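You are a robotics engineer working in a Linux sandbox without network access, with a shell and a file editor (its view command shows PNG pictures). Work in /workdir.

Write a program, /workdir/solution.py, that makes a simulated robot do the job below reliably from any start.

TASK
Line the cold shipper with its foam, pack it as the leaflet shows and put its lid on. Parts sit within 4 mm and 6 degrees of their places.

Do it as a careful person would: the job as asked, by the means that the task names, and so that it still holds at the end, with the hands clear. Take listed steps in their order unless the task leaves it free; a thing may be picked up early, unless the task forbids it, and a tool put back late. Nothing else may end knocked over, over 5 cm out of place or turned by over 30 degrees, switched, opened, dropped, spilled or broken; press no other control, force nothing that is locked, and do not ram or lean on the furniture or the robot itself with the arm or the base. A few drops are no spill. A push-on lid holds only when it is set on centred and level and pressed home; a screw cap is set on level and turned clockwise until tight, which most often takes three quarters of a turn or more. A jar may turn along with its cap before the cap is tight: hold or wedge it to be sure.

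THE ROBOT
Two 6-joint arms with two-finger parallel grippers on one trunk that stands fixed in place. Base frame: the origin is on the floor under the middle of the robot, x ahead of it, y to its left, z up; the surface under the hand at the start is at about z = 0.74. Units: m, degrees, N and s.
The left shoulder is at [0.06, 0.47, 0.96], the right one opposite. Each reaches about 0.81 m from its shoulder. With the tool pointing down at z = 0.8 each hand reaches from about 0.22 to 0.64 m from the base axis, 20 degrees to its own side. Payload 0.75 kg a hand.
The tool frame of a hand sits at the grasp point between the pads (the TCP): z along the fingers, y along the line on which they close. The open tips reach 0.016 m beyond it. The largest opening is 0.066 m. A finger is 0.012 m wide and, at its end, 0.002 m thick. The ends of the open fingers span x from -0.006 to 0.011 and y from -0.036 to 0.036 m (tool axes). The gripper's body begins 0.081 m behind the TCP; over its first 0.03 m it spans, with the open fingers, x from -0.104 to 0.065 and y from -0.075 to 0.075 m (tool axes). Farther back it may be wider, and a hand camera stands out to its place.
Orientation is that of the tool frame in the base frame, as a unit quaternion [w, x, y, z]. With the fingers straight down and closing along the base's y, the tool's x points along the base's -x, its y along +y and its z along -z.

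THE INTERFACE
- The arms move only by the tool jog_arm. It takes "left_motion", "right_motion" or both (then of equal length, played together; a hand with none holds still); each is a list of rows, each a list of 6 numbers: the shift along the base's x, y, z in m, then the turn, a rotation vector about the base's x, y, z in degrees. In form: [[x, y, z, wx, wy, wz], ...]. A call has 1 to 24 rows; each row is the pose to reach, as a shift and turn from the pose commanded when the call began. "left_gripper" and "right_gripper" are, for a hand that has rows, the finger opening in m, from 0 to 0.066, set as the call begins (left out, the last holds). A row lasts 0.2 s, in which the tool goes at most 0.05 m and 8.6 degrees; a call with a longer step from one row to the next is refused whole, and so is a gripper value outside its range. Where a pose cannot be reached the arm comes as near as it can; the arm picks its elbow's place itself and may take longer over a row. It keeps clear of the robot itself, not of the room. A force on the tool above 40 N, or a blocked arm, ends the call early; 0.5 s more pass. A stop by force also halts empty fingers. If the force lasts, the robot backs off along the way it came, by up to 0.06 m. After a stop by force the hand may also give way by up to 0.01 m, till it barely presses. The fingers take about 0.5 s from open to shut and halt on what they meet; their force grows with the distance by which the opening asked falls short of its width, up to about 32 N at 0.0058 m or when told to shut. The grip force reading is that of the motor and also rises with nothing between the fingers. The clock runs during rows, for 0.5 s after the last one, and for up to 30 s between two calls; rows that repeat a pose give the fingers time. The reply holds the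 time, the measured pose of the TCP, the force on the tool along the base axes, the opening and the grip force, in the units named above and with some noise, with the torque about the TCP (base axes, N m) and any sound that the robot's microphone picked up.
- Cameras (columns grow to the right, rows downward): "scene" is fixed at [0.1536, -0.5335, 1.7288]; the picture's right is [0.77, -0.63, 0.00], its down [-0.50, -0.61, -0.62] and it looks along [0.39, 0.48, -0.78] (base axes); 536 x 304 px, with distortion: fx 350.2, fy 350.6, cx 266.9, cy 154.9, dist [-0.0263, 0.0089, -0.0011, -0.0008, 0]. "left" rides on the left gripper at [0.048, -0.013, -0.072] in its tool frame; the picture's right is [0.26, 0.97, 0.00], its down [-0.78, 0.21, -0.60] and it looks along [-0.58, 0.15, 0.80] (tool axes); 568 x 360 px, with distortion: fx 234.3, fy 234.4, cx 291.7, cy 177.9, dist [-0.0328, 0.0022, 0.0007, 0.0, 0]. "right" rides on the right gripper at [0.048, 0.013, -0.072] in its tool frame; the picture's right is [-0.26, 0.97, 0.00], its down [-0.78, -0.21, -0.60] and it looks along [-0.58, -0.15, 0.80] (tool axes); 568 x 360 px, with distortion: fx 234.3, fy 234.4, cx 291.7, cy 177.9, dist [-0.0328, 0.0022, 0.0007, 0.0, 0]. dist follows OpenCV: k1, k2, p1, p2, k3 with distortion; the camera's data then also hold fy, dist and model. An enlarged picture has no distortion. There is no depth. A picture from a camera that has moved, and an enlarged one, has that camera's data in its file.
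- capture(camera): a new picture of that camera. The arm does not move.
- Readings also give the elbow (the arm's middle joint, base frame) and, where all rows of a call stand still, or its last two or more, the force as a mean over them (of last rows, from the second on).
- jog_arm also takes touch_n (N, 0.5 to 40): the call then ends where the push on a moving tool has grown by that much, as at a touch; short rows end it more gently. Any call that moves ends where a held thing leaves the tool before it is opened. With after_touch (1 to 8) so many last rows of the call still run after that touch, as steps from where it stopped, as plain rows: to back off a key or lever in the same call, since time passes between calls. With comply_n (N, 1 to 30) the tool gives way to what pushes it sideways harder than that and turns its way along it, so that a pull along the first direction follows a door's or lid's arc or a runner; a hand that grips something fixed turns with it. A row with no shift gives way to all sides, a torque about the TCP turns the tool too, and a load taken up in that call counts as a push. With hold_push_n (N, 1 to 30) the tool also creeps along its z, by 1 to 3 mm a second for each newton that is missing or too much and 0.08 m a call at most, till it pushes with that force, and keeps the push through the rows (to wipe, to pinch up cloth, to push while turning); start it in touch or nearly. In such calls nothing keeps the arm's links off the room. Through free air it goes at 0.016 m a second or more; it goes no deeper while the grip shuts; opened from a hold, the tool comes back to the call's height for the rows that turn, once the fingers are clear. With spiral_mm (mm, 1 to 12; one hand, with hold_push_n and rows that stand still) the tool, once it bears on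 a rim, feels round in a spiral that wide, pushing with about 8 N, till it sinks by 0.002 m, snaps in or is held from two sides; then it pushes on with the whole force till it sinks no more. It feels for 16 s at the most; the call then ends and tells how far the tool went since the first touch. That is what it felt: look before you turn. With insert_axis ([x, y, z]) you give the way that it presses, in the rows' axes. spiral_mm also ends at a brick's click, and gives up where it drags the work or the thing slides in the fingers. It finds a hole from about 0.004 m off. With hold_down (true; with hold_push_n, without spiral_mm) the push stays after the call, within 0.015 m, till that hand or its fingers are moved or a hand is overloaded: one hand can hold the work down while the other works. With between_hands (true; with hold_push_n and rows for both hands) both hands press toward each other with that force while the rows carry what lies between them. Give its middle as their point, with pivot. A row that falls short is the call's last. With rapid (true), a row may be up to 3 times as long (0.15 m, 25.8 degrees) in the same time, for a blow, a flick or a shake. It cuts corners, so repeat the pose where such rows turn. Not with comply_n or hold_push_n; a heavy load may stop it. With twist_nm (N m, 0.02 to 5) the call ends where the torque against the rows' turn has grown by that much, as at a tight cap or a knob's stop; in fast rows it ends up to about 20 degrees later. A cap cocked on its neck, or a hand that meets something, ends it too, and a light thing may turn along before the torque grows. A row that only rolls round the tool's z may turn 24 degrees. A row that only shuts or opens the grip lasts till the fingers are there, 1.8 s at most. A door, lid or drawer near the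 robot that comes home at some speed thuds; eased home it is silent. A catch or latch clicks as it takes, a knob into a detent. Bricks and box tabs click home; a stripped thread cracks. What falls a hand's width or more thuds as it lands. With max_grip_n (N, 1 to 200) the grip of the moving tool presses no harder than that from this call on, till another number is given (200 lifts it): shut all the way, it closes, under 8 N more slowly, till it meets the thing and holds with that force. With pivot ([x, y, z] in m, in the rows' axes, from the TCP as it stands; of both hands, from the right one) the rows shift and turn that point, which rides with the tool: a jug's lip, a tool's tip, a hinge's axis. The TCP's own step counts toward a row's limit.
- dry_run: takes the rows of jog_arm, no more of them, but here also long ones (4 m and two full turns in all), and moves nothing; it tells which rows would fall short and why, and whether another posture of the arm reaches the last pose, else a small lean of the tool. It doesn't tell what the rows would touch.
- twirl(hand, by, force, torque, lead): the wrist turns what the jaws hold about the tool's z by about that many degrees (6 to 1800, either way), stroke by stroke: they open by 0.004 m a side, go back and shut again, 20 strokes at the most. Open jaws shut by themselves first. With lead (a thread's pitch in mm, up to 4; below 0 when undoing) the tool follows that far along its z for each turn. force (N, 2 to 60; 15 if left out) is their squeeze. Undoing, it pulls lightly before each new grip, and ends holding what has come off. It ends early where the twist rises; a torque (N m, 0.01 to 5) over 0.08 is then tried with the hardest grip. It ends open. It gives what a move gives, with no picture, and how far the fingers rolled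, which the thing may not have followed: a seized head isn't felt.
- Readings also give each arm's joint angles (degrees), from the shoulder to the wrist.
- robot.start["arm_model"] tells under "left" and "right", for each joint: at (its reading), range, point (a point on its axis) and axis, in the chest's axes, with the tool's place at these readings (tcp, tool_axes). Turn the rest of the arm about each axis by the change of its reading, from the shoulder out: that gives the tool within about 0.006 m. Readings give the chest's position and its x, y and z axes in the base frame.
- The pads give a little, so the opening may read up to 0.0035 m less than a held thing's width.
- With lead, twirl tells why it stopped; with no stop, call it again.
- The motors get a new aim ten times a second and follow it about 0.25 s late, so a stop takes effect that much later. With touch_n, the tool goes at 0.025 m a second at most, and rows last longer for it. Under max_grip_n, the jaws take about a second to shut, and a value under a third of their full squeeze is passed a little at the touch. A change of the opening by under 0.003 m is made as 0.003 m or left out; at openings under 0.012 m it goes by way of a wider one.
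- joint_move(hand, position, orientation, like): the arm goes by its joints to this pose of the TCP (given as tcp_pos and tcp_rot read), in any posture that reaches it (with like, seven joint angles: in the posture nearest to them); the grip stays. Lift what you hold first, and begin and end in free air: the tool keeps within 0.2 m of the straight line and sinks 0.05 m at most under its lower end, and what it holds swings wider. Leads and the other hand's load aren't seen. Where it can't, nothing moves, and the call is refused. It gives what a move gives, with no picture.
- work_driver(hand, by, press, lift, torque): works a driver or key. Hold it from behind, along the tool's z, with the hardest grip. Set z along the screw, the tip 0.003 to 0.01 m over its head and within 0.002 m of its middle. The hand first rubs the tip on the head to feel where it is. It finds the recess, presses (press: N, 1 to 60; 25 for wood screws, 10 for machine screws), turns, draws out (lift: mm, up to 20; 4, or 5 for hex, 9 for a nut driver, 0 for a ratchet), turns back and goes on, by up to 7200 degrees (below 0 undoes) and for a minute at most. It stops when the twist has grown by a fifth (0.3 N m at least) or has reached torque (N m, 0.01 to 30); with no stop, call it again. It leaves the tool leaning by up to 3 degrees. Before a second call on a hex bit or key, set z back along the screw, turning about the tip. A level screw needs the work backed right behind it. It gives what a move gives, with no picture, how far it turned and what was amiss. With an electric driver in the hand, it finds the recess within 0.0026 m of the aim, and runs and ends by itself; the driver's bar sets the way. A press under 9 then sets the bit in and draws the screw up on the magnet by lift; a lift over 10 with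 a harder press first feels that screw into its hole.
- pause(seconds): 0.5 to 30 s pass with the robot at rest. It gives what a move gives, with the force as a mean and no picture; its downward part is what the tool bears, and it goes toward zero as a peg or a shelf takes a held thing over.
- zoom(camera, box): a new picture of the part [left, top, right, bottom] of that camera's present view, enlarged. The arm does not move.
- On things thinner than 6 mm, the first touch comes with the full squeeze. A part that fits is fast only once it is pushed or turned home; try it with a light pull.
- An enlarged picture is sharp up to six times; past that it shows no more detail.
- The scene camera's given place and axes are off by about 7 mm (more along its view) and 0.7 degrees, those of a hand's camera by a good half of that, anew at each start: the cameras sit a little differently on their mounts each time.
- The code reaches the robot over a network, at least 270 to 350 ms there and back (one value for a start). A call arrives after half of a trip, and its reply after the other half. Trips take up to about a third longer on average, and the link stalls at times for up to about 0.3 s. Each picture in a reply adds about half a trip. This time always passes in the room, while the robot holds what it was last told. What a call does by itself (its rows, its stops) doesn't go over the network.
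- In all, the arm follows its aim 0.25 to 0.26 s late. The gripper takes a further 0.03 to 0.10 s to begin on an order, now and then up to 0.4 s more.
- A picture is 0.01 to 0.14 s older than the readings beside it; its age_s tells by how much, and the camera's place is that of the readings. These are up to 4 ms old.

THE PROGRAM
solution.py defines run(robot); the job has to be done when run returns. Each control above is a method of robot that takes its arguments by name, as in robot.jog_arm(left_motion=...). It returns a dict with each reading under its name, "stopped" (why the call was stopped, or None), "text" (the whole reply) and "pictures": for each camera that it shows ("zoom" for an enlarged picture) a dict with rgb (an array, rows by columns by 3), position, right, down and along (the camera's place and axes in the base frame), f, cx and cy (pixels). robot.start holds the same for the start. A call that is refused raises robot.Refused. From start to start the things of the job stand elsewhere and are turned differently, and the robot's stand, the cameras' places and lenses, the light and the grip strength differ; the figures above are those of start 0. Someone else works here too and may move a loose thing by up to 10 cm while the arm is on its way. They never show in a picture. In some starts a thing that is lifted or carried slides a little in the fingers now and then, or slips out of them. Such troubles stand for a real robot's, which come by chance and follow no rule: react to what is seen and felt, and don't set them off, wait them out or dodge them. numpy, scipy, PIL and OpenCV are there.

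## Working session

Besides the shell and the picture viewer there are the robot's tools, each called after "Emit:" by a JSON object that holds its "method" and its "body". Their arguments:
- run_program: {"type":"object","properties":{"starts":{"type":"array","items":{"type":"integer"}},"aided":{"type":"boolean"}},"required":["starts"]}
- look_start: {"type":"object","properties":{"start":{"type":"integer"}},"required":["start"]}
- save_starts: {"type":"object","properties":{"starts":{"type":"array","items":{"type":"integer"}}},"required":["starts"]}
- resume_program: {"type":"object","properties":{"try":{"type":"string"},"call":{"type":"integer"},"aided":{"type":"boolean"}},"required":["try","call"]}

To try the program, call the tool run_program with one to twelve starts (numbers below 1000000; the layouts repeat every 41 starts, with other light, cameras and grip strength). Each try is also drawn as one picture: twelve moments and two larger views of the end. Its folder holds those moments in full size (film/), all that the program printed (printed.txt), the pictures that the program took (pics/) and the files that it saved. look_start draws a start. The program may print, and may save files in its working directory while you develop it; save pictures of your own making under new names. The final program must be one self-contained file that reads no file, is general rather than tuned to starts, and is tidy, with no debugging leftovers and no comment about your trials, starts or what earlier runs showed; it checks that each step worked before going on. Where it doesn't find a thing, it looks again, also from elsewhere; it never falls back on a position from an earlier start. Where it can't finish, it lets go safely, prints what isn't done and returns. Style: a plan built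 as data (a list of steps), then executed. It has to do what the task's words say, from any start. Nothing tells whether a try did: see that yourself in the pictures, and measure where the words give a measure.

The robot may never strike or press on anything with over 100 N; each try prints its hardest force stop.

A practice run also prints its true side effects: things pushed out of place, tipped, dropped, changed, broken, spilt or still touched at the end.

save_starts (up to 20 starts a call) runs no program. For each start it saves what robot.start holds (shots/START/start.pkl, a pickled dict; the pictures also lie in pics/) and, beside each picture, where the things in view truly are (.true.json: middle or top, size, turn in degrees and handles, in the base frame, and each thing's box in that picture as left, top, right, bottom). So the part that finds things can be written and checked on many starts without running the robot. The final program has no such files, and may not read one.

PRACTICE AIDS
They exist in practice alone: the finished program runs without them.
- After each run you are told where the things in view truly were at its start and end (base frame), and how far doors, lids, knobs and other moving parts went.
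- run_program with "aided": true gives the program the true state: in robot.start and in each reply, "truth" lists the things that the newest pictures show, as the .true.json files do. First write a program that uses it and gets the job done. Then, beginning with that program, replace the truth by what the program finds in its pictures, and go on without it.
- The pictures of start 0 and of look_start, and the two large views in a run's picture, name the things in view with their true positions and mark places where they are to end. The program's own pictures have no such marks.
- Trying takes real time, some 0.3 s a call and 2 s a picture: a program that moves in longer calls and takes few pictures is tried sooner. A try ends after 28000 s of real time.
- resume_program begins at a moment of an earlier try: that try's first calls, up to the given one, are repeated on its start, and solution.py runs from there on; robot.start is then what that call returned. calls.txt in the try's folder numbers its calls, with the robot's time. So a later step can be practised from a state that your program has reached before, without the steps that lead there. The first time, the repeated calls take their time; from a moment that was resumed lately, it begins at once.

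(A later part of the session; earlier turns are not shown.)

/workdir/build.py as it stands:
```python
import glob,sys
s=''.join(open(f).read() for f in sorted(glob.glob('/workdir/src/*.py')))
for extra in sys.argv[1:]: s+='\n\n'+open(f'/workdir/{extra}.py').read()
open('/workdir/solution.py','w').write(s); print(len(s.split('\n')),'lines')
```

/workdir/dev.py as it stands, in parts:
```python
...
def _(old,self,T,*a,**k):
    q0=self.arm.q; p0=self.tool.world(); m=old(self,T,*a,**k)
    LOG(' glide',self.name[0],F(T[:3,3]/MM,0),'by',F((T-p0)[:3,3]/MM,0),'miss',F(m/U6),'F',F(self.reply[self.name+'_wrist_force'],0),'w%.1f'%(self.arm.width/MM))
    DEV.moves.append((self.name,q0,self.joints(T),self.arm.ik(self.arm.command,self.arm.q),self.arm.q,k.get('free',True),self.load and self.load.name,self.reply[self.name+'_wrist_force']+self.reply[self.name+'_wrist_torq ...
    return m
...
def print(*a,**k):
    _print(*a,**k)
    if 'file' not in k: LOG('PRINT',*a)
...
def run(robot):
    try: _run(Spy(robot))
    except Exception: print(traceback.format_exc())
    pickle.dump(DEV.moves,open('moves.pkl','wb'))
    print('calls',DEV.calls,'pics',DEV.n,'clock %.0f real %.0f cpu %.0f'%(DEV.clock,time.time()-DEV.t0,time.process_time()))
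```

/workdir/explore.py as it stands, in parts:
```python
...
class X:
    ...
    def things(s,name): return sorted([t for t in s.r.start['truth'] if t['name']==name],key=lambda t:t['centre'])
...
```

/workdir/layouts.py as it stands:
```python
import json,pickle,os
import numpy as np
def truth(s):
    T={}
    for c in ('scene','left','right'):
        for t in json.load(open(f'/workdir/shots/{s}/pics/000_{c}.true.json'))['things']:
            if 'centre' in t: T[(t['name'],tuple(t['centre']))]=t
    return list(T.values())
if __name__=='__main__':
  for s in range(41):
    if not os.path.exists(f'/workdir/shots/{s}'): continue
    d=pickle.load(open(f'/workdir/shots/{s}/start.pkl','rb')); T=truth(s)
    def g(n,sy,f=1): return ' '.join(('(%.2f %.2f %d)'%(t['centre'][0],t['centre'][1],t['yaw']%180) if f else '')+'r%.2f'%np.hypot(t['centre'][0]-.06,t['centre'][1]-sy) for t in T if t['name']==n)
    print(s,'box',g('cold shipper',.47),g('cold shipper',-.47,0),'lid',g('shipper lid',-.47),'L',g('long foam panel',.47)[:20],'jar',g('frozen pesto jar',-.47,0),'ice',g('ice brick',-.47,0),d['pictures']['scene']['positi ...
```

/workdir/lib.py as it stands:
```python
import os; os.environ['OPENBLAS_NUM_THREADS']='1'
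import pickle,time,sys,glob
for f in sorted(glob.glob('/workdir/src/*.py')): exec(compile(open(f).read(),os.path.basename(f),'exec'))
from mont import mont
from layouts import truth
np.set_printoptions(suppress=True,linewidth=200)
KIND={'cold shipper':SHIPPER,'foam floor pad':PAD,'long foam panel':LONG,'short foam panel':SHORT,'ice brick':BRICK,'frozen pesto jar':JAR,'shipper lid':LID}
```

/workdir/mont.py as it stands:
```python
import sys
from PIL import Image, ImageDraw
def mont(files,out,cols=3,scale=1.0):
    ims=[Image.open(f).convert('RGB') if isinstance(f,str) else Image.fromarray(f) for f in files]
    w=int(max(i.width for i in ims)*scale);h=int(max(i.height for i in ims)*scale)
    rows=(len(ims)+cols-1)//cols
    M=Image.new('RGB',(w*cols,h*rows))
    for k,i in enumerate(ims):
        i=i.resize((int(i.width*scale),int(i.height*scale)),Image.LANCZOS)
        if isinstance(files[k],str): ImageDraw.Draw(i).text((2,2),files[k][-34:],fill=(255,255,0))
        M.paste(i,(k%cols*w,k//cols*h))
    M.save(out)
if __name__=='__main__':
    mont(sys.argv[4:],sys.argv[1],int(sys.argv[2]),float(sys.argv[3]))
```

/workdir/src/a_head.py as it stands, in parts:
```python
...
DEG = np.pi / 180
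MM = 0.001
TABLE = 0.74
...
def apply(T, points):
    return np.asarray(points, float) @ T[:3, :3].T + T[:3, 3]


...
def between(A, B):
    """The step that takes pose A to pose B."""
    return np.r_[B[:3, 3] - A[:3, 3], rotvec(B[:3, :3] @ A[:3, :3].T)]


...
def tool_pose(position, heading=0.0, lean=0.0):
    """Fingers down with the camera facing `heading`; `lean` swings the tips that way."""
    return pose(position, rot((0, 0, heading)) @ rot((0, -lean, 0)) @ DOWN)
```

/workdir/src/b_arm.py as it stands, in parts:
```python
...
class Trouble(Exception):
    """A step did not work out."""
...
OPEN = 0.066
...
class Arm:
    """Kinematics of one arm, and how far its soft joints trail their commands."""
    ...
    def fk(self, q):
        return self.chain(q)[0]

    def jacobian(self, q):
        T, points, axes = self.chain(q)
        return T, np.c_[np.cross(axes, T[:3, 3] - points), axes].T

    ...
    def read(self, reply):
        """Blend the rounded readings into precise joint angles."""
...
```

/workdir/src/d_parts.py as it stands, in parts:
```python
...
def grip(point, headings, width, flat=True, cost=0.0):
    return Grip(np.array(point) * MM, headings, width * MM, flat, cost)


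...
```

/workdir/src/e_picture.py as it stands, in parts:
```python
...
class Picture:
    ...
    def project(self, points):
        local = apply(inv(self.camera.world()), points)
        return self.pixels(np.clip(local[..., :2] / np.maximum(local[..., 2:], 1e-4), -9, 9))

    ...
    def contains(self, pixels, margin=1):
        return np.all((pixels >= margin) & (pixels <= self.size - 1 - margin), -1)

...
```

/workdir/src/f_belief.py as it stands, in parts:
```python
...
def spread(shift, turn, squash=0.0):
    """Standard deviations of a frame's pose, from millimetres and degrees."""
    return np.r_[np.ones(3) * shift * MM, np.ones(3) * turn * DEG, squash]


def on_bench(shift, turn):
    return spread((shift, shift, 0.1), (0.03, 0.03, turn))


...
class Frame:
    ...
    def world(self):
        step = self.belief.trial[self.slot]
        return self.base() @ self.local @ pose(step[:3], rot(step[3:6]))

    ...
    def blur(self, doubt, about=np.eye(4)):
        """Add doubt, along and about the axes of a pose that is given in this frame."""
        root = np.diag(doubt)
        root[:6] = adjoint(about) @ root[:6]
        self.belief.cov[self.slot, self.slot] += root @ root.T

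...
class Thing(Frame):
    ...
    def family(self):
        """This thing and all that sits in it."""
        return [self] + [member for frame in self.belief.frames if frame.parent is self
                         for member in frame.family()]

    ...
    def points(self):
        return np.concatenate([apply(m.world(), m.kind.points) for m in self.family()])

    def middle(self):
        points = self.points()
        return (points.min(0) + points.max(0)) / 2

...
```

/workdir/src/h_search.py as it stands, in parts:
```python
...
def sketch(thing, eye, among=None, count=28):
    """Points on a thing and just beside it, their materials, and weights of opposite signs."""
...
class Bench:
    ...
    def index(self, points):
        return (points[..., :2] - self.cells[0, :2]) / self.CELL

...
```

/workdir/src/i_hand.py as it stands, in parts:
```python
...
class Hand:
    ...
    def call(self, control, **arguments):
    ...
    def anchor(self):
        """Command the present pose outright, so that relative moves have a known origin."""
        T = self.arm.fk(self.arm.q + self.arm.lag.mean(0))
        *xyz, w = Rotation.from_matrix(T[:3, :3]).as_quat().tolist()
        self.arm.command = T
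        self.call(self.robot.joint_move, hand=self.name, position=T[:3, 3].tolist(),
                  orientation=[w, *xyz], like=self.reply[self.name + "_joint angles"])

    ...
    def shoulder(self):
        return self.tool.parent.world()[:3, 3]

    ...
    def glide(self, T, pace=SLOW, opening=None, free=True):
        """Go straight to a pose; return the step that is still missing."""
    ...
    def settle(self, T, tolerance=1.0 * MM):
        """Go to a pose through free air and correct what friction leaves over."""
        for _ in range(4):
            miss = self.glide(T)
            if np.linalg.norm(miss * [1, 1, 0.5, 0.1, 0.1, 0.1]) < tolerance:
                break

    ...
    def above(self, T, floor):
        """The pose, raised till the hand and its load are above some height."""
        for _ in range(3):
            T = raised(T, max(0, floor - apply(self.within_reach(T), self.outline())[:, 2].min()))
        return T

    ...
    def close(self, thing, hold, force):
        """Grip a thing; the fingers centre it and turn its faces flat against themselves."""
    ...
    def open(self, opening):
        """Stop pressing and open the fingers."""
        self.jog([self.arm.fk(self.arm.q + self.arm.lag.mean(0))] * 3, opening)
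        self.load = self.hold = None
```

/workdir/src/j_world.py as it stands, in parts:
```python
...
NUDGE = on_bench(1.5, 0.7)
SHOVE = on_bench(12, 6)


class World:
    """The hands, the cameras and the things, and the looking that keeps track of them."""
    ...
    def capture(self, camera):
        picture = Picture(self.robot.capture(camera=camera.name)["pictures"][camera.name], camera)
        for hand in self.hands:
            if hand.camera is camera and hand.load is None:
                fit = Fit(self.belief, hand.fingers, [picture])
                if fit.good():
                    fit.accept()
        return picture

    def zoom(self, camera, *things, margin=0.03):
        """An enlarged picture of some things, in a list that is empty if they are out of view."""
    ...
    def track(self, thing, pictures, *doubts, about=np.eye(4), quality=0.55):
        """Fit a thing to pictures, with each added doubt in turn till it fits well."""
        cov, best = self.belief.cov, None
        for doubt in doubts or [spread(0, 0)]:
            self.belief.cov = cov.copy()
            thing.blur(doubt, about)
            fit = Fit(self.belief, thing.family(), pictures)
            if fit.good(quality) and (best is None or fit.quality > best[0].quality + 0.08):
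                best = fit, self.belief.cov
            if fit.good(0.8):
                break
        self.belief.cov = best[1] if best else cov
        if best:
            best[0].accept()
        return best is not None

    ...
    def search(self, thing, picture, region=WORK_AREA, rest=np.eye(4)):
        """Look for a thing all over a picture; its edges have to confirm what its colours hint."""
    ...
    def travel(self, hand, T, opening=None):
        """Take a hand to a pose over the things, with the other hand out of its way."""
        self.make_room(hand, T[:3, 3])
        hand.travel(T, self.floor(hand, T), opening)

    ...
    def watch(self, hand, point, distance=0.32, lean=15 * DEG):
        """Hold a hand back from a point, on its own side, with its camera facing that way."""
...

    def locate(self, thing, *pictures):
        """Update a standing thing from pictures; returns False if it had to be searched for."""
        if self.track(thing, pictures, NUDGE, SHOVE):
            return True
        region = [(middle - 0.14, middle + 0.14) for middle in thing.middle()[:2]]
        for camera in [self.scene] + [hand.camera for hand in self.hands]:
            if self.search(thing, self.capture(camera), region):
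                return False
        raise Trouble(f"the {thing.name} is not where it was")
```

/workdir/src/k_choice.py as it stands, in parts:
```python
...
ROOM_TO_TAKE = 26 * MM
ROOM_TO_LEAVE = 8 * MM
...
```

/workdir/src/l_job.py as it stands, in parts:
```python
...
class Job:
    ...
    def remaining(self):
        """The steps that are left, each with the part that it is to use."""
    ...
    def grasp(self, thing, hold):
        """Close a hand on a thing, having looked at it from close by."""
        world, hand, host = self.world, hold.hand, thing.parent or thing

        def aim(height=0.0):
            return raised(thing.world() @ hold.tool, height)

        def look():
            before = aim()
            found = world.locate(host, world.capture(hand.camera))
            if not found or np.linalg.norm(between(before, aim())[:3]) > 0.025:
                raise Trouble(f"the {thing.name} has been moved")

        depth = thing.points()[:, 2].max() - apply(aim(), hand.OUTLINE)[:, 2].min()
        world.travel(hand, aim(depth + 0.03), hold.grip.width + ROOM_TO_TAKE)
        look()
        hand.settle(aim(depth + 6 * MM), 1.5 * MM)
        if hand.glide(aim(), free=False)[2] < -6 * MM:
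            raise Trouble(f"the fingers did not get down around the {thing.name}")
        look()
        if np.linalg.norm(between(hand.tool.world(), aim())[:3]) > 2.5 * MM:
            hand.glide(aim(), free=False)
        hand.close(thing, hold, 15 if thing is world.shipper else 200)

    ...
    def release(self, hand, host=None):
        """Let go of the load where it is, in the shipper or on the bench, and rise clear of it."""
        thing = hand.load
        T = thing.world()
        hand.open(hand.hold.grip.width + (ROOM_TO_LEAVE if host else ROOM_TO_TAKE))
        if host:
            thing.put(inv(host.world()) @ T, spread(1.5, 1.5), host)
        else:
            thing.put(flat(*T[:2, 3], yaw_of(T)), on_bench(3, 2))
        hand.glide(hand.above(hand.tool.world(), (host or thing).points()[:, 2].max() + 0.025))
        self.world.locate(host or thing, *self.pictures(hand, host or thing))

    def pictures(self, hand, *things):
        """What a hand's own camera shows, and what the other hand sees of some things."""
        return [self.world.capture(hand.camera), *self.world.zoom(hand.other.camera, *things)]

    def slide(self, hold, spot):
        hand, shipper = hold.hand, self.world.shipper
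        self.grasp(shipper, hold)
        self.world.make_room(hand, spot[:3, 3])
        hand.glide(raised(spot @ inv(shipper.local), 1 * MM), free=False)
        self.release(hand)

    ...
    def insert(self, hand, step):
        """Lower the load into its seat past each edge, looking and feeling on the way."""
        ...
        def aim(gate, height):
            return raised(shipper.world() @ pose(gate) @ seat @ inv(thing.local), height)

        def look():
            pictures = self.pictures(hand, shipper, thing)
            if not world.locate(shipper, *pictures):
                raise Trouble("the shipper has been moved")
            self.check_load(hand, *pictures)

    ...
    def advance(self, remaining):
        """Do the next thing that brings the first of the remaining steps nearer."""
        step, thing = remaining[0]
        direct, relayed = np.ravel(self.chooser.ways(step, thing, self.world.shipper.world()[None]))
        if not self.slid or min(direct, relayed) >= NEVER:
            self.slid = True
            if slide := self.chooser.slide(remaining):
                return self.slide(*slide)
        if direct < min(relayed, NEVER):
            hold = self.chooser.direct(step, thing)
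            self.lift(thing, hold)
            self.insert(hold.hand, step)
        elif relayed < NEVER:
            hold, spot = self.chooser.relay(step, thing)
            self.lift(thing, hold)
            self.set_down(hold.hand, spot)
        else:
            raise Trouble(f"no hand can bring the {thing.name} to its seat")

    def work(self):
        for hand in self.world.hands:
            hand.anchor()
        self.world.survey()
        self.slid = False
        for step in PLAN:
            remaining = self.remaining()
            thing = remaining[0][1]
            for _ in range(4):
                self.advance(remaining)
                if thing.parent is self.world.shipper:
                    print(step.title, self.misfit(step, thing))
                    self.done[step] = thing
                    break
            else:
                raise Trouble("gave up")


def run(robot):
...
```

View /workdir/m.png

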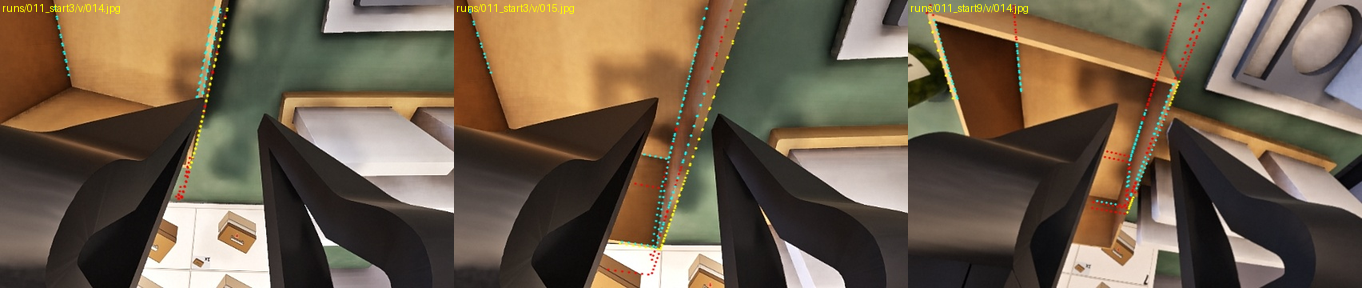

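```bash
cd /workdir
python3 - <<'E'
s=open('src/j_world.py').read()
a=s.index('    def locate(self')
s=s[:a]+'''    def in_view(self, camera, thing):
        """The share of a thing that a camera should see."""
        eye, lens = camera.world()[:3, 3], self.lenses[camera]
        (points, _, seen), (_, _, whole) = (sketch(thing, eye, among) for among in (None, thing.family()))
        return np.sum(lens.contains(lens.project(points[seen > 0]))) / max(np.sum(whole > 0), 1)

    def pictures(self, hand, thing, *more):
        """What a hand's own camera shows, and what the other cameras see of some things."""
        cameras = [camera for camera in (self.scene, hand.other.camera)
                   if self.in_view(camera, thing) > 0.4]
        if not cameras:
            self.watch(hand.other, thing.middle())
        return [self.capture(hand.camera)] + [picture for camera in cameras or [hand.other.camera]
                                              for picture in self.zoom(camera, thing, *more)]

    def locate(self, thing, pictures):
        """Update a standing thing from pictures, and search around if it is not in its place."""
        if self.track(thing, pictures, NUDGE, SHOVE, quality=0.72):
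            return
        region = [(middle - 0.14, middle + 0.14) for middle in thing.middle()[:2]]
        for camera in [self.scene] + [hand.camera for hand in self.hands]:
            if self.search(thing, self.capture(camera), region):
                self.track(thing, pictures, NUDGE)
                return
        raise Trouble(f"the {thing.name} is not where it was")
'''
s=s.replace('''        for hand in self.hands:
            if hand.camera is camera and''','''        self.scene.blur(DRIFT)
        for hand in self.hands:
            if hand.camera is camera and''').replace('SHOVE = on_bench(12, 6)\n','SHOVE = on_bench(12, 6)\nDRIFT = spread(0.3, 0.015)\n')
s=s.replace('''            thing.blur(doubt, about)
''','''            thing.blur(doubt * (thing is not self.rack), about)
''')
open('src/j_world.py','w').write(s)

s=open('src/l_job.py').read()
a=s.index('        def look():\n            before'); b=s.index('        hand.close(thing')
s=s[:a]+'''        def look(pictures, tolerance):
            before = aim()
            world.locate(host, pictures)
            if np.linalg.norm(between(before, aim()) * np.repeat([1, 0.1], 3)) > tolerance:
                raise Trouble(f"the {thing.name} has been moved")

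        depth = thing.points()[:, 2].max() - apply(aim(), hand.OUTLINE)[:, 2].min()
        world.travel(hand, aim(depth + 0.04), OPEN)
        look(world.pictures(hand, host), 0.025)
        hand.glide(aim(depth + 0.015), opening=hold.grip.width + ROOM_TO_TAKE)
        hand.settle(aim(depth + 5 * MM), 2 * MM)
        if hand.glide(aim(), free=False)[2] < -6 * MM:
            raise Trouble(f"the fingers did not get down around the {thing.name}")
        look([world.capture(hand.camera)], 0.008)
        if np.linalg.norm(between(hand.tool.world(), aim())[:3]) > 2.5 * MM:
            hand.glide(aim(), free=False)
        self.origin = thing.parent, thing.local
'''+s[b:]
a=s.index('    def pictures(self'); b=s.index('    def slide(self')
s=s[:a]+s[b:]
s=s.replace('*self.pictures(hand, host or thing))','self.world.pictures(hand, host or thing))')
s=s.replace('''            pictures = self.pictures(hand, shipper, thing)
            if not world.locate(shipper, *pictures):
''','''            before, pictures = shipper.middle(), world.pictures(hand, shipper, thing)
            world.locate(shipper, pictures)
            if np.linalg.norm(shipper.middle() - before) > 0.02:
''')
s=s.replace('''        step, thing = remaining[0]
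        direct,''','''        step, thing = remaining[0]
        for hand in self.world.hands:
            if hand.load is thing:
                return self.insert(hand, step)
        direct,''')
s=s.replace('''            self.slid = True
            if slide := self.chooser.slide(remaining):
                return self.slide(*slide)
''','''            if slide := self.chooser.slide(remaining):
                self.slide(*slide)
            self.slid = True
            if slide:
                return None
''')
s=s.replace('''                self.advance(remaining)
''','''                try:
                    self.advance(remaining)
                except Trouble as trouble:
                    print(trouble)
                    for hand in self.world.hands:
                        if hand.load is None:
                            hand.open(hand.arm.width + ROOM_TO_LEAVE)
                        hand.glide(hand.above(hand.tool.world(), TABLE + 0.13))
''')
open('src/l_job.py','w').write(s)
s=open('dev.py').read()
s=s.replace("print(traceback.format_exc())","print(*[l for l in traceback.format_exc().split('\\n') if l[:4]!='    ' and not l.endswith((' _','<lambda>'))][-6:])")
open('dev.py','w').write(s)
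E
python3 build.py dev
```

```text
1798 lines
```

Emit:
{"method": "run_program", "body": {"starts": [3], "aided": true}}

```text
start 3: the program ran to its end; ended at 630 s after 398 calls; force stops 0; side effects: ship ice is still touched; picture: runs/012_start3/film.png
truly, at the start (base frame, m): cold shipper middle [0.411, 0.14, 0.781], turned 164.0 degrees; foam floor pad middle [0.332, 0.392, 0.784], turned -88.0 degrees; long foam panel middle [0.59, 0.38, 0.788], turned -90.0 degrees; short foam panel middle [0.48, 0.444, 0.788], turned -90.0 degrees; ice brick middle [0.348, -0.061, 0.784], turned -97.0 degrees; frozen pesto jar middle [0.407, -0.272, 0.781], turned -75.0 degrees; long foam panel middle [0.535, 0.38, 0.788], turned -90.0 degrees; short foam panel middle [0.48, 0.316, 0.788], turned -90.0 degrees; ice brick middle [0.385, -0.15, 0.784], turned -108.0 degrees; frozen pesto jar middle [0.309, -0.264, 0.781], turned 174.0 degrees; shipper lid middle [0.545, -0.145, 0.768], turned -89.0 degrees
truly, at the end (base frame, m): cold shipper middle [0.369, 0.097, 0.781], turned -168.0 degrees; foam floor pad middle [0.37, 0.096, 0.788], turned -168.0 degrees; long foam panel middle [0.357, 0.155, 0.804], turned 12.0 degrees; short foam panel middle [0.473, 0.117, 0.804], turned -78.0 degrees; ice brick middle [0.448, 0.112, 0.8], turned 12.0 degrees; frozen pesto jar middle [0.407, -0.272, 0.781], turned -75.0 degrees; long foam panel middle [0.38, 0.037, 0.804], turned 12.0 degrees; short foam panel middle [0.265, 0.073, 0.804], turned -78.0 degrees; ice brick middle [0.446, 0.111, 0.918], turned 11.0 degrees; frozen pesto jar middle [0.309, -0.264, 0.781], turned 174.0 degrees; shipper lid middle [0.545, -0.145, 0.768],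 turned -89.0 degrees; cold shipper leaflet middle [0.741, 0.067, 0.873], turned -92.0 degrees; frozen sausage stromboli middle [0.475, -0.458, 0.756], turned -87.0 degrees; brown pizza box lid flap middle [0.43, -0.542, 0.741], turned to 0.0 degrees (shut 90.0, open 0.0)
truly, parts that move: brown pizza box lid flap turns from 90 (shut) to 0 (open) degrees: 0 at the start, 0 to 0 on the way, 0 at the end; brown pizza box left lid wing turns from 90 (shut) to 0 (open) degrees: 0 at the start, 0 to 0 on the way, 0 at the end; brown pizza box lid turns from 90 (shut) to 0 (open) degrees: -0 at the start, -0 to -0 on the way, -0 at the end; brown pizza box back wall turns from 90 (shut) to 0 (open) degrees: -0 at the start, -0 to -0 on the way, -0 at the end; brown pizza box left side turns from 90 (shut) to 0 (open) degrees: 0 at the start, 0 to 0 on the way, 0 at the end; brown pizza box left back ear turns from 90 (shut) to 0 (open) degrees: 0 at the start, 0 to 0 on the way, 0 at the end
lay the floor pad in (np.float64(0.0019554114104022003), np.float64(0.002165209553966916))
stand the first long panel in (np.float64(0.0024220806146893147), np.float64(0.0024753935379701352))
stand the second long panel in (np.float64(0.0017796810839820062), np.float64(0.009036547077752623))
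stand the first short panel in (np.float64(0.0023282534048968697), np.float64(0.010585439667376358))
stand the second short panel in (np.float64(0.0019436850904429293), np.float64(0.011730701130827678))
cannot see the ice brick in the hand
cannot see the ice brick in the hand
put the first ice brick in its slot (np.float64(0.0017226990155843056), np.float64(0.0030354797540367386))
the ice brick caught on an edge
the ice brick caught on an edge
the ice brick caught on an edge
Traceback (most recent call last):   File "solution.py", line 1794, in run   File "solution.py", line 1707, in run   File "solution.py", line 1703, in work <run_path>.Trouble: gave up 
calls 398 pics 151 clock 630 real 570 cpu 41
```

```bash
cd /workdir; ls -l --time-style=full-iso runs/010_start*/v/000.jpg runs/010_start*/world.pkl | cut -c40-; L=runs/012_start3/log.txt; grep -E "GRASP|PLACED|TEXT|search|PRINT" $L | cut -c1-150 | tail -n +9; awk '/GRASP long/{n++} n==1' $L | cut -c1-150 | sed 's/ err.*//' | head -50
```

```text
-03 01:58:03.002077868 +0000 runs/010_start18/v/000.jpg
-03 01:58:38.222462791 +0000 runs/010_start18/world.pkl
-03 01:58:02.995570290 +0000 runs/010_start23/v/000.jpg
-03 01:58:37.449615641 +0000 runs/010_start23/world.pkl
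-03 01:58:02.945901521 +0000 runs/010_start5/v/000.jpg
-03 01:58:36.342720353 +0000 runs/010_start5/world.pkl
-03 01:58:02.994963612 +0000 runs/010_start7/v/000.jpg
-03 01:59:23.966580800 +0000 runs/010_start7/world.pkl
[18 41] GRASP cold shipper left (0.423 0.213 0.808) head -17 lean 0 w3
[32 66] GRASP foam floor pad left (0.321 0.396 0.812) head 2 lean 0 w12
[65 117] PLACED foam floor pad est(-0.3 0.9 48.7) yaw -0.0 tilt 0.1 true(-0.7 1.2 48.0) yaw 0 tilt 0
[65 117] PRINT lay the floor pad in (np.float64(0.0019554114104022003), np.float64(0.002165209553966916))
[65 117] GRASP long foam panel left (0.520 0.382 0.830) head -90 lean 1 w18
[112 180] PLACED long foam panel est(0.4 59.2 64.4) yaw -0.0 tilt 0.1 true(0.3 59.2 64.0) yaw 0 tilt 0
[112 180] PRINT stand the first long panel in (np.float64(0.0024220806146893147), np.float64(0.0024753935379701352))
[112 180] GRASP long foam panel left (0.577 0.383 0.830) head -90 lean 0 w18
[160 247] PLACED long foam panel est(-0.6 -58.9 63.5) yaw -0.0 tilt 0.5 true(-1.3 -59.0 64.0) yaw 0 tilt 0
[160 247] PRINT stand the second long panel in (np.float64(0.0017796810839820062), np.float64(0.009036547077752623))
[160 247] GRASP short foam panel left (0.467 0.318 0.830) head -90 lean 0 w18
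[203 311] PLACED short foam panel est(106.4 1.9 63.1) yaw 0.1 tilt 0.6 true(106.9 2.8 64.0) yaw 0 tilt 0
[203 311] PRINT stand the first short panel in (np.float64(0.0023282534048968697), np.float64(0.010585439667376358))
[203 311] GRASP short foam panel left (0.467 0.447 0.830) head -90 lean 0 w18
[248 371] PLACED short foam panel est(-106.6 1.4 62.7) yaw -0.2 tilt 0.6 true(-106.1 1.1 64.0) yaw 0 tilt 0
[248 371] PRINT stand the second short panel in (np.float64(0.0019436850904429293), np.float64(0.011730701130827678))
[248 371] GRASP ice brick left (0.336 -0.058 0.833) head -68 lean 20 w17
[263 399] PRINT cannot see the ice brick in the hand
[273 406] search cold shipper 108 True like 0.73 (0.355 0.099) 12 err(-11.2 3.1 0.0) yaw 0.5 tilt 0.0/0
[273 406] PRINT cannot see the ice brick in the hand
[302 464] PLACED ice brick est(81.2 0.8 59.5) yaw 0.2 tilt 0.1 true(81.8 -0.0 60.0) yaw 0 tilt 0
[302 464] PRINT put the first ice brick in its slot (np.float64(0.0017226990155843056), np.float64(0.0030354797540367386))
[302 464] GRASP ice brick right (0.375 -0.148 0.804) head -18 lean 0 w22
[326 507] GRASP ice brick left (0.335 -0.065 0.833) head -59 lean 20 w17
[353 550] search cold shipper 136 True like 0.62 (0.354 0.099) -168 err(-14.3 2.0 -0.0) yaw 0.1 tilt 0.0/0
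[362 585] PRINT the ice brick caught on an edge
[380 608] PRINT the ice brick caught on an edge
[395 625] PRINT the ice brick caught on an edge
[398 630] PRINT Traceback (most recent call last):   File "solution.py", line 1794, in run   File "solution.py", line 1707, in run   File "solution.py
[398 630] PRINT calls 398 pics 151 clock 630 real 570 cpu 41
[65 117] GRASP long foam panel left (0.520 0.382 0.830) head -90 lean 1 w18
[66 123]  glide l (520 382 893) by (167 280 19) miss (-0.9 -0.7 0.9 -0.1 -0.4 -0.2) F (-10 1 -1) w65.9
[69 123]   fit rack ['l30', 's31', 'r32'] q0.79 w0.75 s94 z3.6  d(-0.1 0.3 -0.0 -0.0 -0.0 -0.0)  
[69 123]   fit rack ['l30', 's31', 'r32'] q0.79 w0.75 s94 z3.6  d(-0.1 0.3 -0.0 -0.0 -0.0 -0.0)  
[70 127]  glide l (521 382 868) by (1 -0 -24) miss (0.2 -0.9 3.0 -0.0 -0.3 0.2) F (-1 1 2) w43.9
[71 128]  glide l (521 382 858) by (0 -1 -7) miss (-1.1 -0.1 -1.4 -0.0 -0.1 0.2) F (1 1 2) w43.9
[72 130]  glide l (521 382 830) by (-1 -0 -29) miss (0.9 -0.0 -0.6 -0.0 -0.2 -0.2) F (1 1 3) w43.9
[73 130]   fit rack ['l33'] q0.72 w0.72 s32 z3.2  d(0.1 0.2 -0.0 0.0 0.0 -0.0)  
[73 130]   fit rack ['l33'] q0.72 w0.72 s32 z3.2  d(0.1 0.2 -0.0 0.0 0.0 -0.0)  
[75 134]  glide l (519 381 855) by (0 0 25) miss (-0.6 0.5 1.3 -0.1 -0.1 0.0) F (0 0 -5) w9.7
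[76 135]  glide r (281 -238 1000) by (22 -37 -5) miss (0.7 -1.8 -0.6 -0.1 0.2 -0.2) F (5 5 1) w65.9
[77 137]  glide l (520 381 949) by (0 0 95) miss (2.2 1.4 0.8 -0.2 -0.4 0.5) F (0 0 -5) w9.7
[79 145]  glide l (371 49 948) by (-146 -330 0) miss (-0.9 -1.8 0.5 0.2 -0.1 -0.6) F (-8 12 -3) w9.7
[80 146]  glide l (371 49 932) by (-1 -2 -16) miss (-0.8 0.6 -0.7 0.2 -0.1 0.4) F (1 -1 3) w9.7
[83 146]   fit cold shipper ['l34', 's35', 'r36'] q0.92 w0.91 s120 z3.0  d(0.0 0.3 -0.0 -0.0 0.0 0.0) 
[83 146]   fit long foam panel ['l34', 's35', 'r36'] q0.89 w0.88 s96 z1.5  d(0.6 -0.6 -0.3 -0.6 -0.1 -0.1) sq-0.41
[83 146] REL est(-3.1 54.7 150.5) yaw -0.5 tilt 0.3 true(-3.9 54.3 150.0) yaw -1 tilt 0
[84 150]  glide l (371 48 919) by (-3 -2 -14) miss (-0.5 0.1 -0.5 -0.2 0.1 0.1) F (1 0 3) w9.7
[87 150]   fit cold shipper ['l37', 's38', 'r39'] q0.93 w0.90 s120 z1.8  d(-0.1 0.0 0.0 -0.0 0.0 0.0) 
[87 150]   fit long foam panel ['l37', 's38', 'r39'] q0.85 w0.84 s80 z1.8  d(-0.1 -0.1 -0.8 -0.2 -0.1 0.1) sq-0.41
[87 150] REL est(-0.5 55.2 135.5) yaw -0.1 tilt 0.1 true(-0.7 54.6 135.0) yaw 0 tilt 0
[88 153]  glide l (371 48 917) by (-0 -0 -2) miss (0.7 0.5 1.9 0.2 0.2 -0.3) F (2 -0 1) w9.7
[89 154]  glide l (371 48 917) by (1 0 2) miss (1.9 -1.1 2.0 -0.1 -0.2 0.2) F (-7 10 -1) w9.7
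[90 155]  glide l (371 48 917) by (2 -1 2) miss (-2.1 -0.4 -1.9 -0.1 0.2 -0.1) F (-8 10 -2) w9.7
[91 156]  glide l (371 48 917) by (-2 -0 -2) miss (2.4 -2.4 6.2 -0.8 -0.6 0.0) F (9 -12 -0) w9.7
[92 158]  glide l (371 48 897) by (2 -2 -14) miss (2.4 -0.3 1.4 0.0 -0.5 -0.1) F (-1 1 2) w9.7
[93 160]  glide l (371 48 870) by (2 -0 -26) miss (2.2 0.1 0.8 0.1 -0.4 -0.0) F (0 -2 4) w9.7
[96 160]   fit cold shipper ['l40', 's41', 'r42'] q0.88 w0.84 s114 z2.8  d(2.2 0.4 -0.1 0.0 -0.0 -0.4) 
[96 160]   fit long foam panel ['l40', 's41', 'r42'] q0.75 w0.73 s72 z1.8  d(0.3 0.4 0.6 0.3 -0.1 -0.0) sq-0.41
[96 160]   fit long foam panel ['l40', 's41', 'r42'] q0.79 w0.78 s71 z1.2  d(0.3 1.4 1.0 1.0 -0.2 -0.2) sq-0.41
[96 160] REL est(-0.8 54.5 87.4) yaw 0.4 tilt 0.5 true(-1.7 54.5 87.0) yaw 1 tilt 1
[97 164]  glide l (370 43 860) by (-0 -5 -9) miss (-1.2 2.2 -2.7 0.2 0.1 0.0) F (-3 4 1) w9.7
[98 165]  glide l (370 43 860) by (-1 2 -3) miss (0.6 -0.1 0.6 -0.1 -0.1 0.1) F (9 -12 -2) w9.7
[101 165]   fit cold shipper ['l43', 's44', 'r45'] q0.88 w0.85 s116 z2.1  d(-0.6 0.1 -0.1 -0.0 -0.0 0.0) 
[101 165]   fit long foam panel ['l43', 's44', 'r45'] q0.75 w0.74 s75 z0.6  d(0.1 -0.1 0.0 -0.1 0.0 0.0) sq-0.41
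[101 165]   fit long foam panel ['l43', 's44', 'r45'] q0.84 w0.83 s77 z1.3  d(0.0 1.9 0.3 1.2 -0.0 -0.1) sq-0.41
[101 165] REL est(1.0 58.2 77.6) yaw -0.1 tilt 1.2 true(0.3 59.2 77.0) yaw 1 tilt 0
[102 169]  glide l (370 43 858) by (1 -0 -2) miss (1.0 0.6 -0.4 0.1 -0.1 -0.0) F (8 -12 -2) w9.7
[103 170]  glide l (370 43 858) by (1 1 -0) miss (-0.1 0.3 2.1 0.4 0.3 0.1) F (0 -2 1) w9.7
[104 171]  glide l (370 43 858) by (-0 0 2) miss (0.9 -2.0 2.2 -0.2 -0.1 -0.1) F (-5 6 -0) w9.7
[105 173]  glide l (370 43 858) by (1 -2 2) miss (-0.6 -0.1 -1.7 0.0 0.0 -0.3) F (-8 10 0) w9.7
[106 174]  glide l (370 43 844) by (-1 -0 -16) miss (1.3 -1.9 -1.6 -0.4 -0.3 -0.1) F (1 -3 6) w9.7
[107 176]  glide l (370 43 838) by (1 -2 -8) miss (1.0 -1.5 -6.2 -0.2 -0.1 -0.2) F (0 1 10) w9.7
[109 180]  glide l (367 48 892) by (0 0 54) miss (-0.5 1.3 -5.1 0.6 0.4 -0.1) F (2 -1 -4) w25.9
[112 180]   fit cold shipper ['l46', 's47', 'r48'] q0.90 w0.86 s112 z3.0  d(-0.1 -0.1 0.0 0.0 0.0 0.0) 
[112 180] PLACED long foam panel est(0.4 59.2 64.4) yaw -0.0 tilt 0.1 true(0.3 59.2 64.0) yaw 0 tilt 0
[112 180] PRINT stand the first long panel in (np.float64(0.0024220806146893147), np.float64(0.0024753935379701352))
```

```bash
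cd /workdir; cat > t_mov.py <<'E'
from lib import *
M=pickle.load(open('runs/012_start3/moves.pkl','rb')); st=pickle.load(open('shots/3/start.pkl','rb')); a=Arm('left',st)
M=[m for m in M if m[0]=='left']
tau=np.array([a.jacobian(m[4])[1].T@m[7] for m in M]); lag=np.array([m[3]-m[4] for m in M])
for j in range(6):
    p=np.polyfit(lag[:,j],tau[:,j],1); print(j,p.round(2),np.std(tau[:,j]-np.polyval(p,lag[:,j])).round(3))
for m in M[28:62]:
    print(' | '.join('%6.2f %6.2f %5.2f'%((m[2]-m[1])[j]/DEG,(m[4]-m[1])[j]/DEG,(m[3]-m[4])[j]/DEG) for j in (0,1,2,4)),m[5])
E
python3 t_mov.py
```

```text
0 [-44.32   0.01] 0.391
1 [-82.58  -1.24] 1.396
2 [-169.9    -1.81] 1.361
3 [-10.23   0.02] 0.197
4 [51.61  0.07] 1.342
5 [-9.12 -0.01] 0.061
-40.52 -40.63 -0.22 |  -2.47  -1.99 -0.52 |  -0.03  -0.64 -1.03 |   1.60   2.17 -0.09 True
  0.14   0.02  0.35 |   1.89   2.23 -0.40 |   1.83   1.88 -0.37 |  -3.90  -4.03  0.22 True
  0.11   0.08  0.38 |   0.49   0.59 -0.44 |   0.64   0.16  0.13 |  -1.39  -0.95 -0.24 True
  0.03   0.04  0.36 |   2.38   2.30 -0.31 |   2.05   2.06 -0.03 |  -4.53  -4.23 -0.39 False
  0.02   0.11  0.27 |  -2.36  -2.06 -1.94 |  -1.26  -1.50 -0.85 |   3.57   3.63  0.16 True
  0.07   0.34 -0.01 |  -6.41  -6.43 -1.69 |  -8.65  -8.46 -1.35 |  14.91  15.20  0.12 True
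 42.05  41.77  0.24 |  13.00  12.67 -0.55 | -21.43 -20.76 -0.96 |   8.63   8.18 -0.09 True
  0.27   0.17  0.31 |   0.68   0.79 -0.63 |   1.79   1.46  0.29 |  -2.35  -2.25 -0.46 True
  0.43   0.45  0.28 |   0.52   0.65 -0.75 |   1.88   1.54  0.58 |  -2.21  -1.93 -0.75 True
  0.01   0.10  0.20 |   0.19   0.03 -0.58 |  -0.03   0.61 -0.55 |  -0.04  -0.81  0.07 True
 -0.09  -0.03 -0.24 |   0.16  -0.04 -0.39 |  -0.65   0.08 -1.52 |   0.77   0.49  0.32 True
 -0.06  -0.19 -0.10 |   0.20   0.34 -0.53 |  -0.74  -1.35 -0.90 |   0.30   0.73 -0.19 True
  0.13   0.19  0.21 |  -0.12   0.10 -2.26 |   0.59   1.40 -0.09 |  -0.42  -0.50 -0.10 True
 -0.07  -0.03 -0.17 |   0.64   0.50 -0.39 |   1.55   2.06 -0.41 |  -3.11  -3.25 -0.03 False
 -0.07  -0.03 -0.17 |   1.64   1.52 -0.40 |   2.07   2.46 -0.28 |  -3.92  -4.05 -0.04 False
  0.39   0.41  0.20 |   1.16   1.34 -0.69 |  -0.26  -1.12 -0.38 |  -1.31  -0.88 -0.58 True
 -0.02   0.01  0.06 |  -0.17  -0.14 -2.35 |   0.85   0.91  0.27 |  -0.42  -0.42 -0.50 True
 -0.27  -0.22 -0.19 |  -0.56  -0.62 -2.30 |   1.35   1.39  0.27 |  -1.90  -1.89 -0.53 True
 -0.05  -0.04 -0.20 |   0.07  -0.06 -0.53 |  -0.05   0.62 -0.95 |   0.01  -1.01  0.48 True
 -0.02  -0.06 -0.15 |   0.13  -0.00 -0.40 |  -0.68   0.01 -1.62 |   1.02   0.70  0.55 True
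  0.04  -0.01  0.16 |   0.14   0.05 -0.32 |  -0.69  -0.87 -1.43 |   0.33   0.57  0.24 True
  0.04   0.04  0.20 |   1.10   0.86 -0.09 |   1.13   1.26  0.22 |  -2.19  -1.58 -0.46 False
 -0.01  -0.02  0.14 |   0.70   0.01  0.37 |   0.24   0.28  0.29 |  -1.42  -0.57 -0.69 False
  0.02   0.04  0.20 |  -3.46  -3.96 -1.85 |  -4.37  -4.48 -1.28 |   7.88   7.79  0.30 True
-44.23 -44.36 -0.20 |  -0.11   0.24 -0.38 |   0.74   0.69 -1.13 |  -0.85  -0.68  0.16 True
  0.14   0.06  0.25 |   1.76   1.64 -0.13 |   1.20   2.41 -0.82 |  -3.20  -3.31  0.35 True
  0.08   0.05  0.28 |   0.76   0.91 -0.30 |  -0.41  -0.76 -1.39 |  -1.36  -1.35  0.33 True
  0.02  -0.00  0.31 |   1.85   1.84 -0.23 |   2.14   2.17 -0.57 |  -3.82  -3.80  0.36 False
  0.02  -0.00  0.30 |  -1.94  -1.92 -2.04 |  -1.47  -1.70 -1.29 |   3.39   3.71  0.16 True
  0.07   0.19  0.16 |  -4.44  -3.90 -2.40 | -13.31 -14.85 -0.12 |  17.65  18.61 -0.51 True
 38.15  38.04  0.21 | -21.95 -22.53 -0.39 |  36.34  37.51 -0.80 | -14.44 -15.03 -0.08 True
  0.09  -0.03  0.32 |   2.31   2.10 -0.19 |   2.72   3.39 -0.11 |  -5.04  -4.90 -0.30 True
  0.35   0.44  0.24 |   1.31   1.32 -0.25 |   0.57   0.84 -0.23 |  -2.10  -2.48  0.10 True
 -0.09  -0.06 -0.27 |  -0.01   0.15 -0.70 |  -0.28  -0.62 -1.05 |   0.39   0.51 -0.09 True
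```

```bash
cd /workdir; cat > t_fric.py <<'E'
def _run(robot):
    w=World(robot); rng=np.random.default_rng(1); rec=[]
    for h in w.hands: h.anchor()
    for r in (0.55,0.46):
        base={}
        for h in w.hands:
            s=np.sign(h.arm.shoulder[1]); h.travel(tool_pose((0.06+r*np.cos(.5),s*(0.47-r*np.sin(.5)),0.93),-s*0.5),0.9); base[h]=h.arm.q+h.arm.lag.mean(0)
        for mode in (0,4,'j'):
            for h in w.hands: h.anchor()
            for k in range(25):
                kw={}; C={}
                for h in w.hands:
                    C[h]=base[h]+rng.uniform(-1,1,6)*np.array([.6,1.6,1.3,.7,.6,.7])*DEG; T=h.arm.fk(C[h]); d=between(h.arm.command,T)/np.repeat([1,DEG],3)
                    kw[h.name+'_motion']=[(d*t).tolist() for t in [.5,.85,1]+[1]*(mode if mode!='j' else 0)]; h.arm.command=T
                    if mode=='j':
                        *xyz,ww=Rotation.from_matrix(T[:3,:3]).as_quat().tolist(); h.call(robot.joint_move,hand=h.name,position=T[:3,3].tolist(),orientation=[ww,*xyz],like=h.reply[h.name+'_joint angles'])
                if mode!='j': h.call(robot.jog_arm,**kw)
                q1={h:h.arm.q for h in w.hands}; rp=h.call(robot.pause,seconds=0.6)
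                for h in w.hands: rec.append((h.name,r,mode,C[h],q1[h],h.arm.q,rp.get(h.name+'_mean force',rp[h.name+'_wrist_force']),rp[h.name+'_wrist_torque'],rp['clock']))
    pickle.dump((rec,{k:v for k,v in robot.start.items() if k!='pictures'}),open('fric.pkl','wb'))
E
python3 build.py dev t_fric
```

```text
1820 lines
```

Emit:
{"method": "run_program", "body": {"starts": [3,20], "aided": true}}

```text
start 3: the program ran to its end; ended at 537 s after 369 calls; force stops 0; side effects: none; picture: runs/013_start3/film.png
truly, at the start (base frame, m): cold shipper middle [0.411, 0.14, 0.781], turned 164.0 degrees; foam floor pad middle [0.332, 0.392, 0.784], turned -88.0 degrees; long foam panel middle [0.59, 0.38, 0.788], turned -90.0 degrees; short foam panel middle [0.48, 0.444, 0.788], turned -90.0 degrees; ice brick middle [0.348, -0.061, 0.784], turned -97.0 degrees; frozen pesto jar middle [0.407, -0.272, 0.781], turned -75.0 degrees; long foam panel middle [0.535, 0.38, 0.788], turned -90.0 degrees; short foam panel middle [0.48, 0.316, 0.788], turned -90.0 degrees; ice brick middle [0.385, -0.15, 0.784], turned -108.0 degrees; frozen pesto jar middle [0.309, -0.264, 0.781], turned 174.0 degrees; shipper lid middle [0.545, -0.145, 0.768], turned -89.0 degrees
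truly, at the end (base frame, m): cold shipper middle [0.411, 0.14, 0.781], turned 164.0 degrees; foam floor pad middle [0.332, 0.392, 0.784], turned -88.0 degrees; long foam panel middle [0.59, 0.38, 0.788], turned -90.0 degrees; short foam panel middle [0.48, 0.444, 0.788], turned -90.0 degrees; ice brick middle [0.348, -0.061, 0.784], turned -97.0 degrees; frozen pesto jar middle [0.407, -0.272, 0.781], turned -75.0 degrees; long foam panel middle [0.535, 0.38, 0.788], turned -90.0 degrees; short foam panel middle [0.48, 0.316, 0.788], turned -90.0 degrees; ice brick middle [0.385, -0.15, 0.784], turned -108.0 degrees; frozen pesto jar middle [0.309, -0.264, 0.781], turned 174.0 degrees; shipper lid middle [0.545, -0.145, 0.768], turned -89.0 degrees; frozen sausage stromboli middle [0.475, -0.458, 0.756], turned -87.0 degrees; cold shipper leaflet middle [0.741, 0.067, 0.873], turned -92.0 degrees; brown pizza box lid flap middle [0.43, -0.542, 0.741], turned to 0.0 degrees (shut 90.0, open 0.0)
truly, parts that move: brown pizza box lid flap turns from 90 (shut) to 0 (open) degrees: 0 at the start, 0 to 0 on the way, 0 at the end; brown pizza box lid turns from 90 (shut) to 0 (open) degrees: -0 at the start, -0 to -0 on the way, -0 at the end
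calls 369 pics 3 clock 537 real 221 cpu 2

start 20: the program ran to its end; ended at 546 s after 369 calls; force stops 0; side effects: none; picture: runs/013_start20/film.png
truly, at the start (base frame, m): cold shipper middle [0.456, 0.165, 0.781], turned -10.0 degrees; foam floor pad middle [0.311, 0.455, 0.784], turned -87.0 degrees; long foam panel middle [0.54, 0.43, 0.788], turned -90.0 degrees; short foam panel middle [0.43, 0.494, 0.788], turned -90.0 degrees; ice brick middle [0.341, -0.042, 0.784], turned -65.0 degrees; frozen pesto jar middle [0.371, -0.182, 0.781], turned -49.0 degrees; long foam panel middle [0.485, 0.43, 0.788], turned -90.0 degrees; short foam panel middle [0.43, 0.366, 0.788], turned -90.0 degrees; ice brick middle [0.387, -0.101, 0.784], turned -93.0 degrees; frozen pesto jar middle [0.292, -0.324, 0.781], turned 27.0 degrees; shipper lid middle [0.583, -0.188, 0.768], turned 167.0 degrees; cold shipper leaflet middle [0.718, 0.179, 0.873], turned -87.0 degrees; frozen sausage stromboli middle [0.425, -0.408, 0.756], turned -87.0 degrees
truly, at the end (base frame, m): cold shipper middle [0.456, 0.165, 0.781], turned -10.0 degrees; foam floor pad middle [0.311, 0.455, 0.784], turned -87.0 degrees; long foam panel middle [0.54, 0.43, 0.788], turned -90.0 degrees; short foam panel middle [0.43, 0.494, 0.788], turned -90.0 degrees; ice brick middle [0.341, -0.042, 0.784], turned -65.0 degrees; frozen pesto jar middle [0.371, -0.182, 0.781], turned -49.0 degrees; long foam panel middle [0.485, 0.43, 0.788], turned -90.0 degrees; short foam panel middle [0.43, 0.366, 0.788], turned -90.0 degrees; ice brick middle [0.387, -0.101, 0.784], turned -93.0 degrees; frozen pesto jar middle [0.292, -0.324, 0.781], turned 27.0 degrees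; shipper lid middle [0.583, -0.188, 0.768], turned 167.0 degrees; frozen sausage stromboli middle [0.425, -0.408, 0.756], turned -87.0 degrees; cold shipper leaflet middle [0.718, 0.179, 0.873], turned -87.0 degrees; brown pizza box lid flap middle [0.38, -0.492, 0.741], turned to 0.0 degrees (shut 90.0, open 0.0); brown pizza box right lid wing middle [0.496, -0.61, 0.741], turned to 0.0 degrees (shut 90.0, open 0.0); brown pizza box lid middle [0.38, -0.613, 0.741], turned to -0.0 degrees (shut 90.0, open 0.0)
truly, parts that move: brown pizza box lid flap turns from 90 (shut) to 0 (open) degrees: 0 at the start, 0 to 0 on the way, 0 at the end; brown pizza box right lid wing turns from 90 (shut) to 0 (open) degrees: 0 at the start, 0 to 0 on the way, 0 at the end; brown pizza box lid turns from 90 (shut) to 0 (open) degrees: -0 at the start, -0 to -0 on the way, -0 at the end
calls 369 pics 3 clock 546 real 224 cpu 2
```

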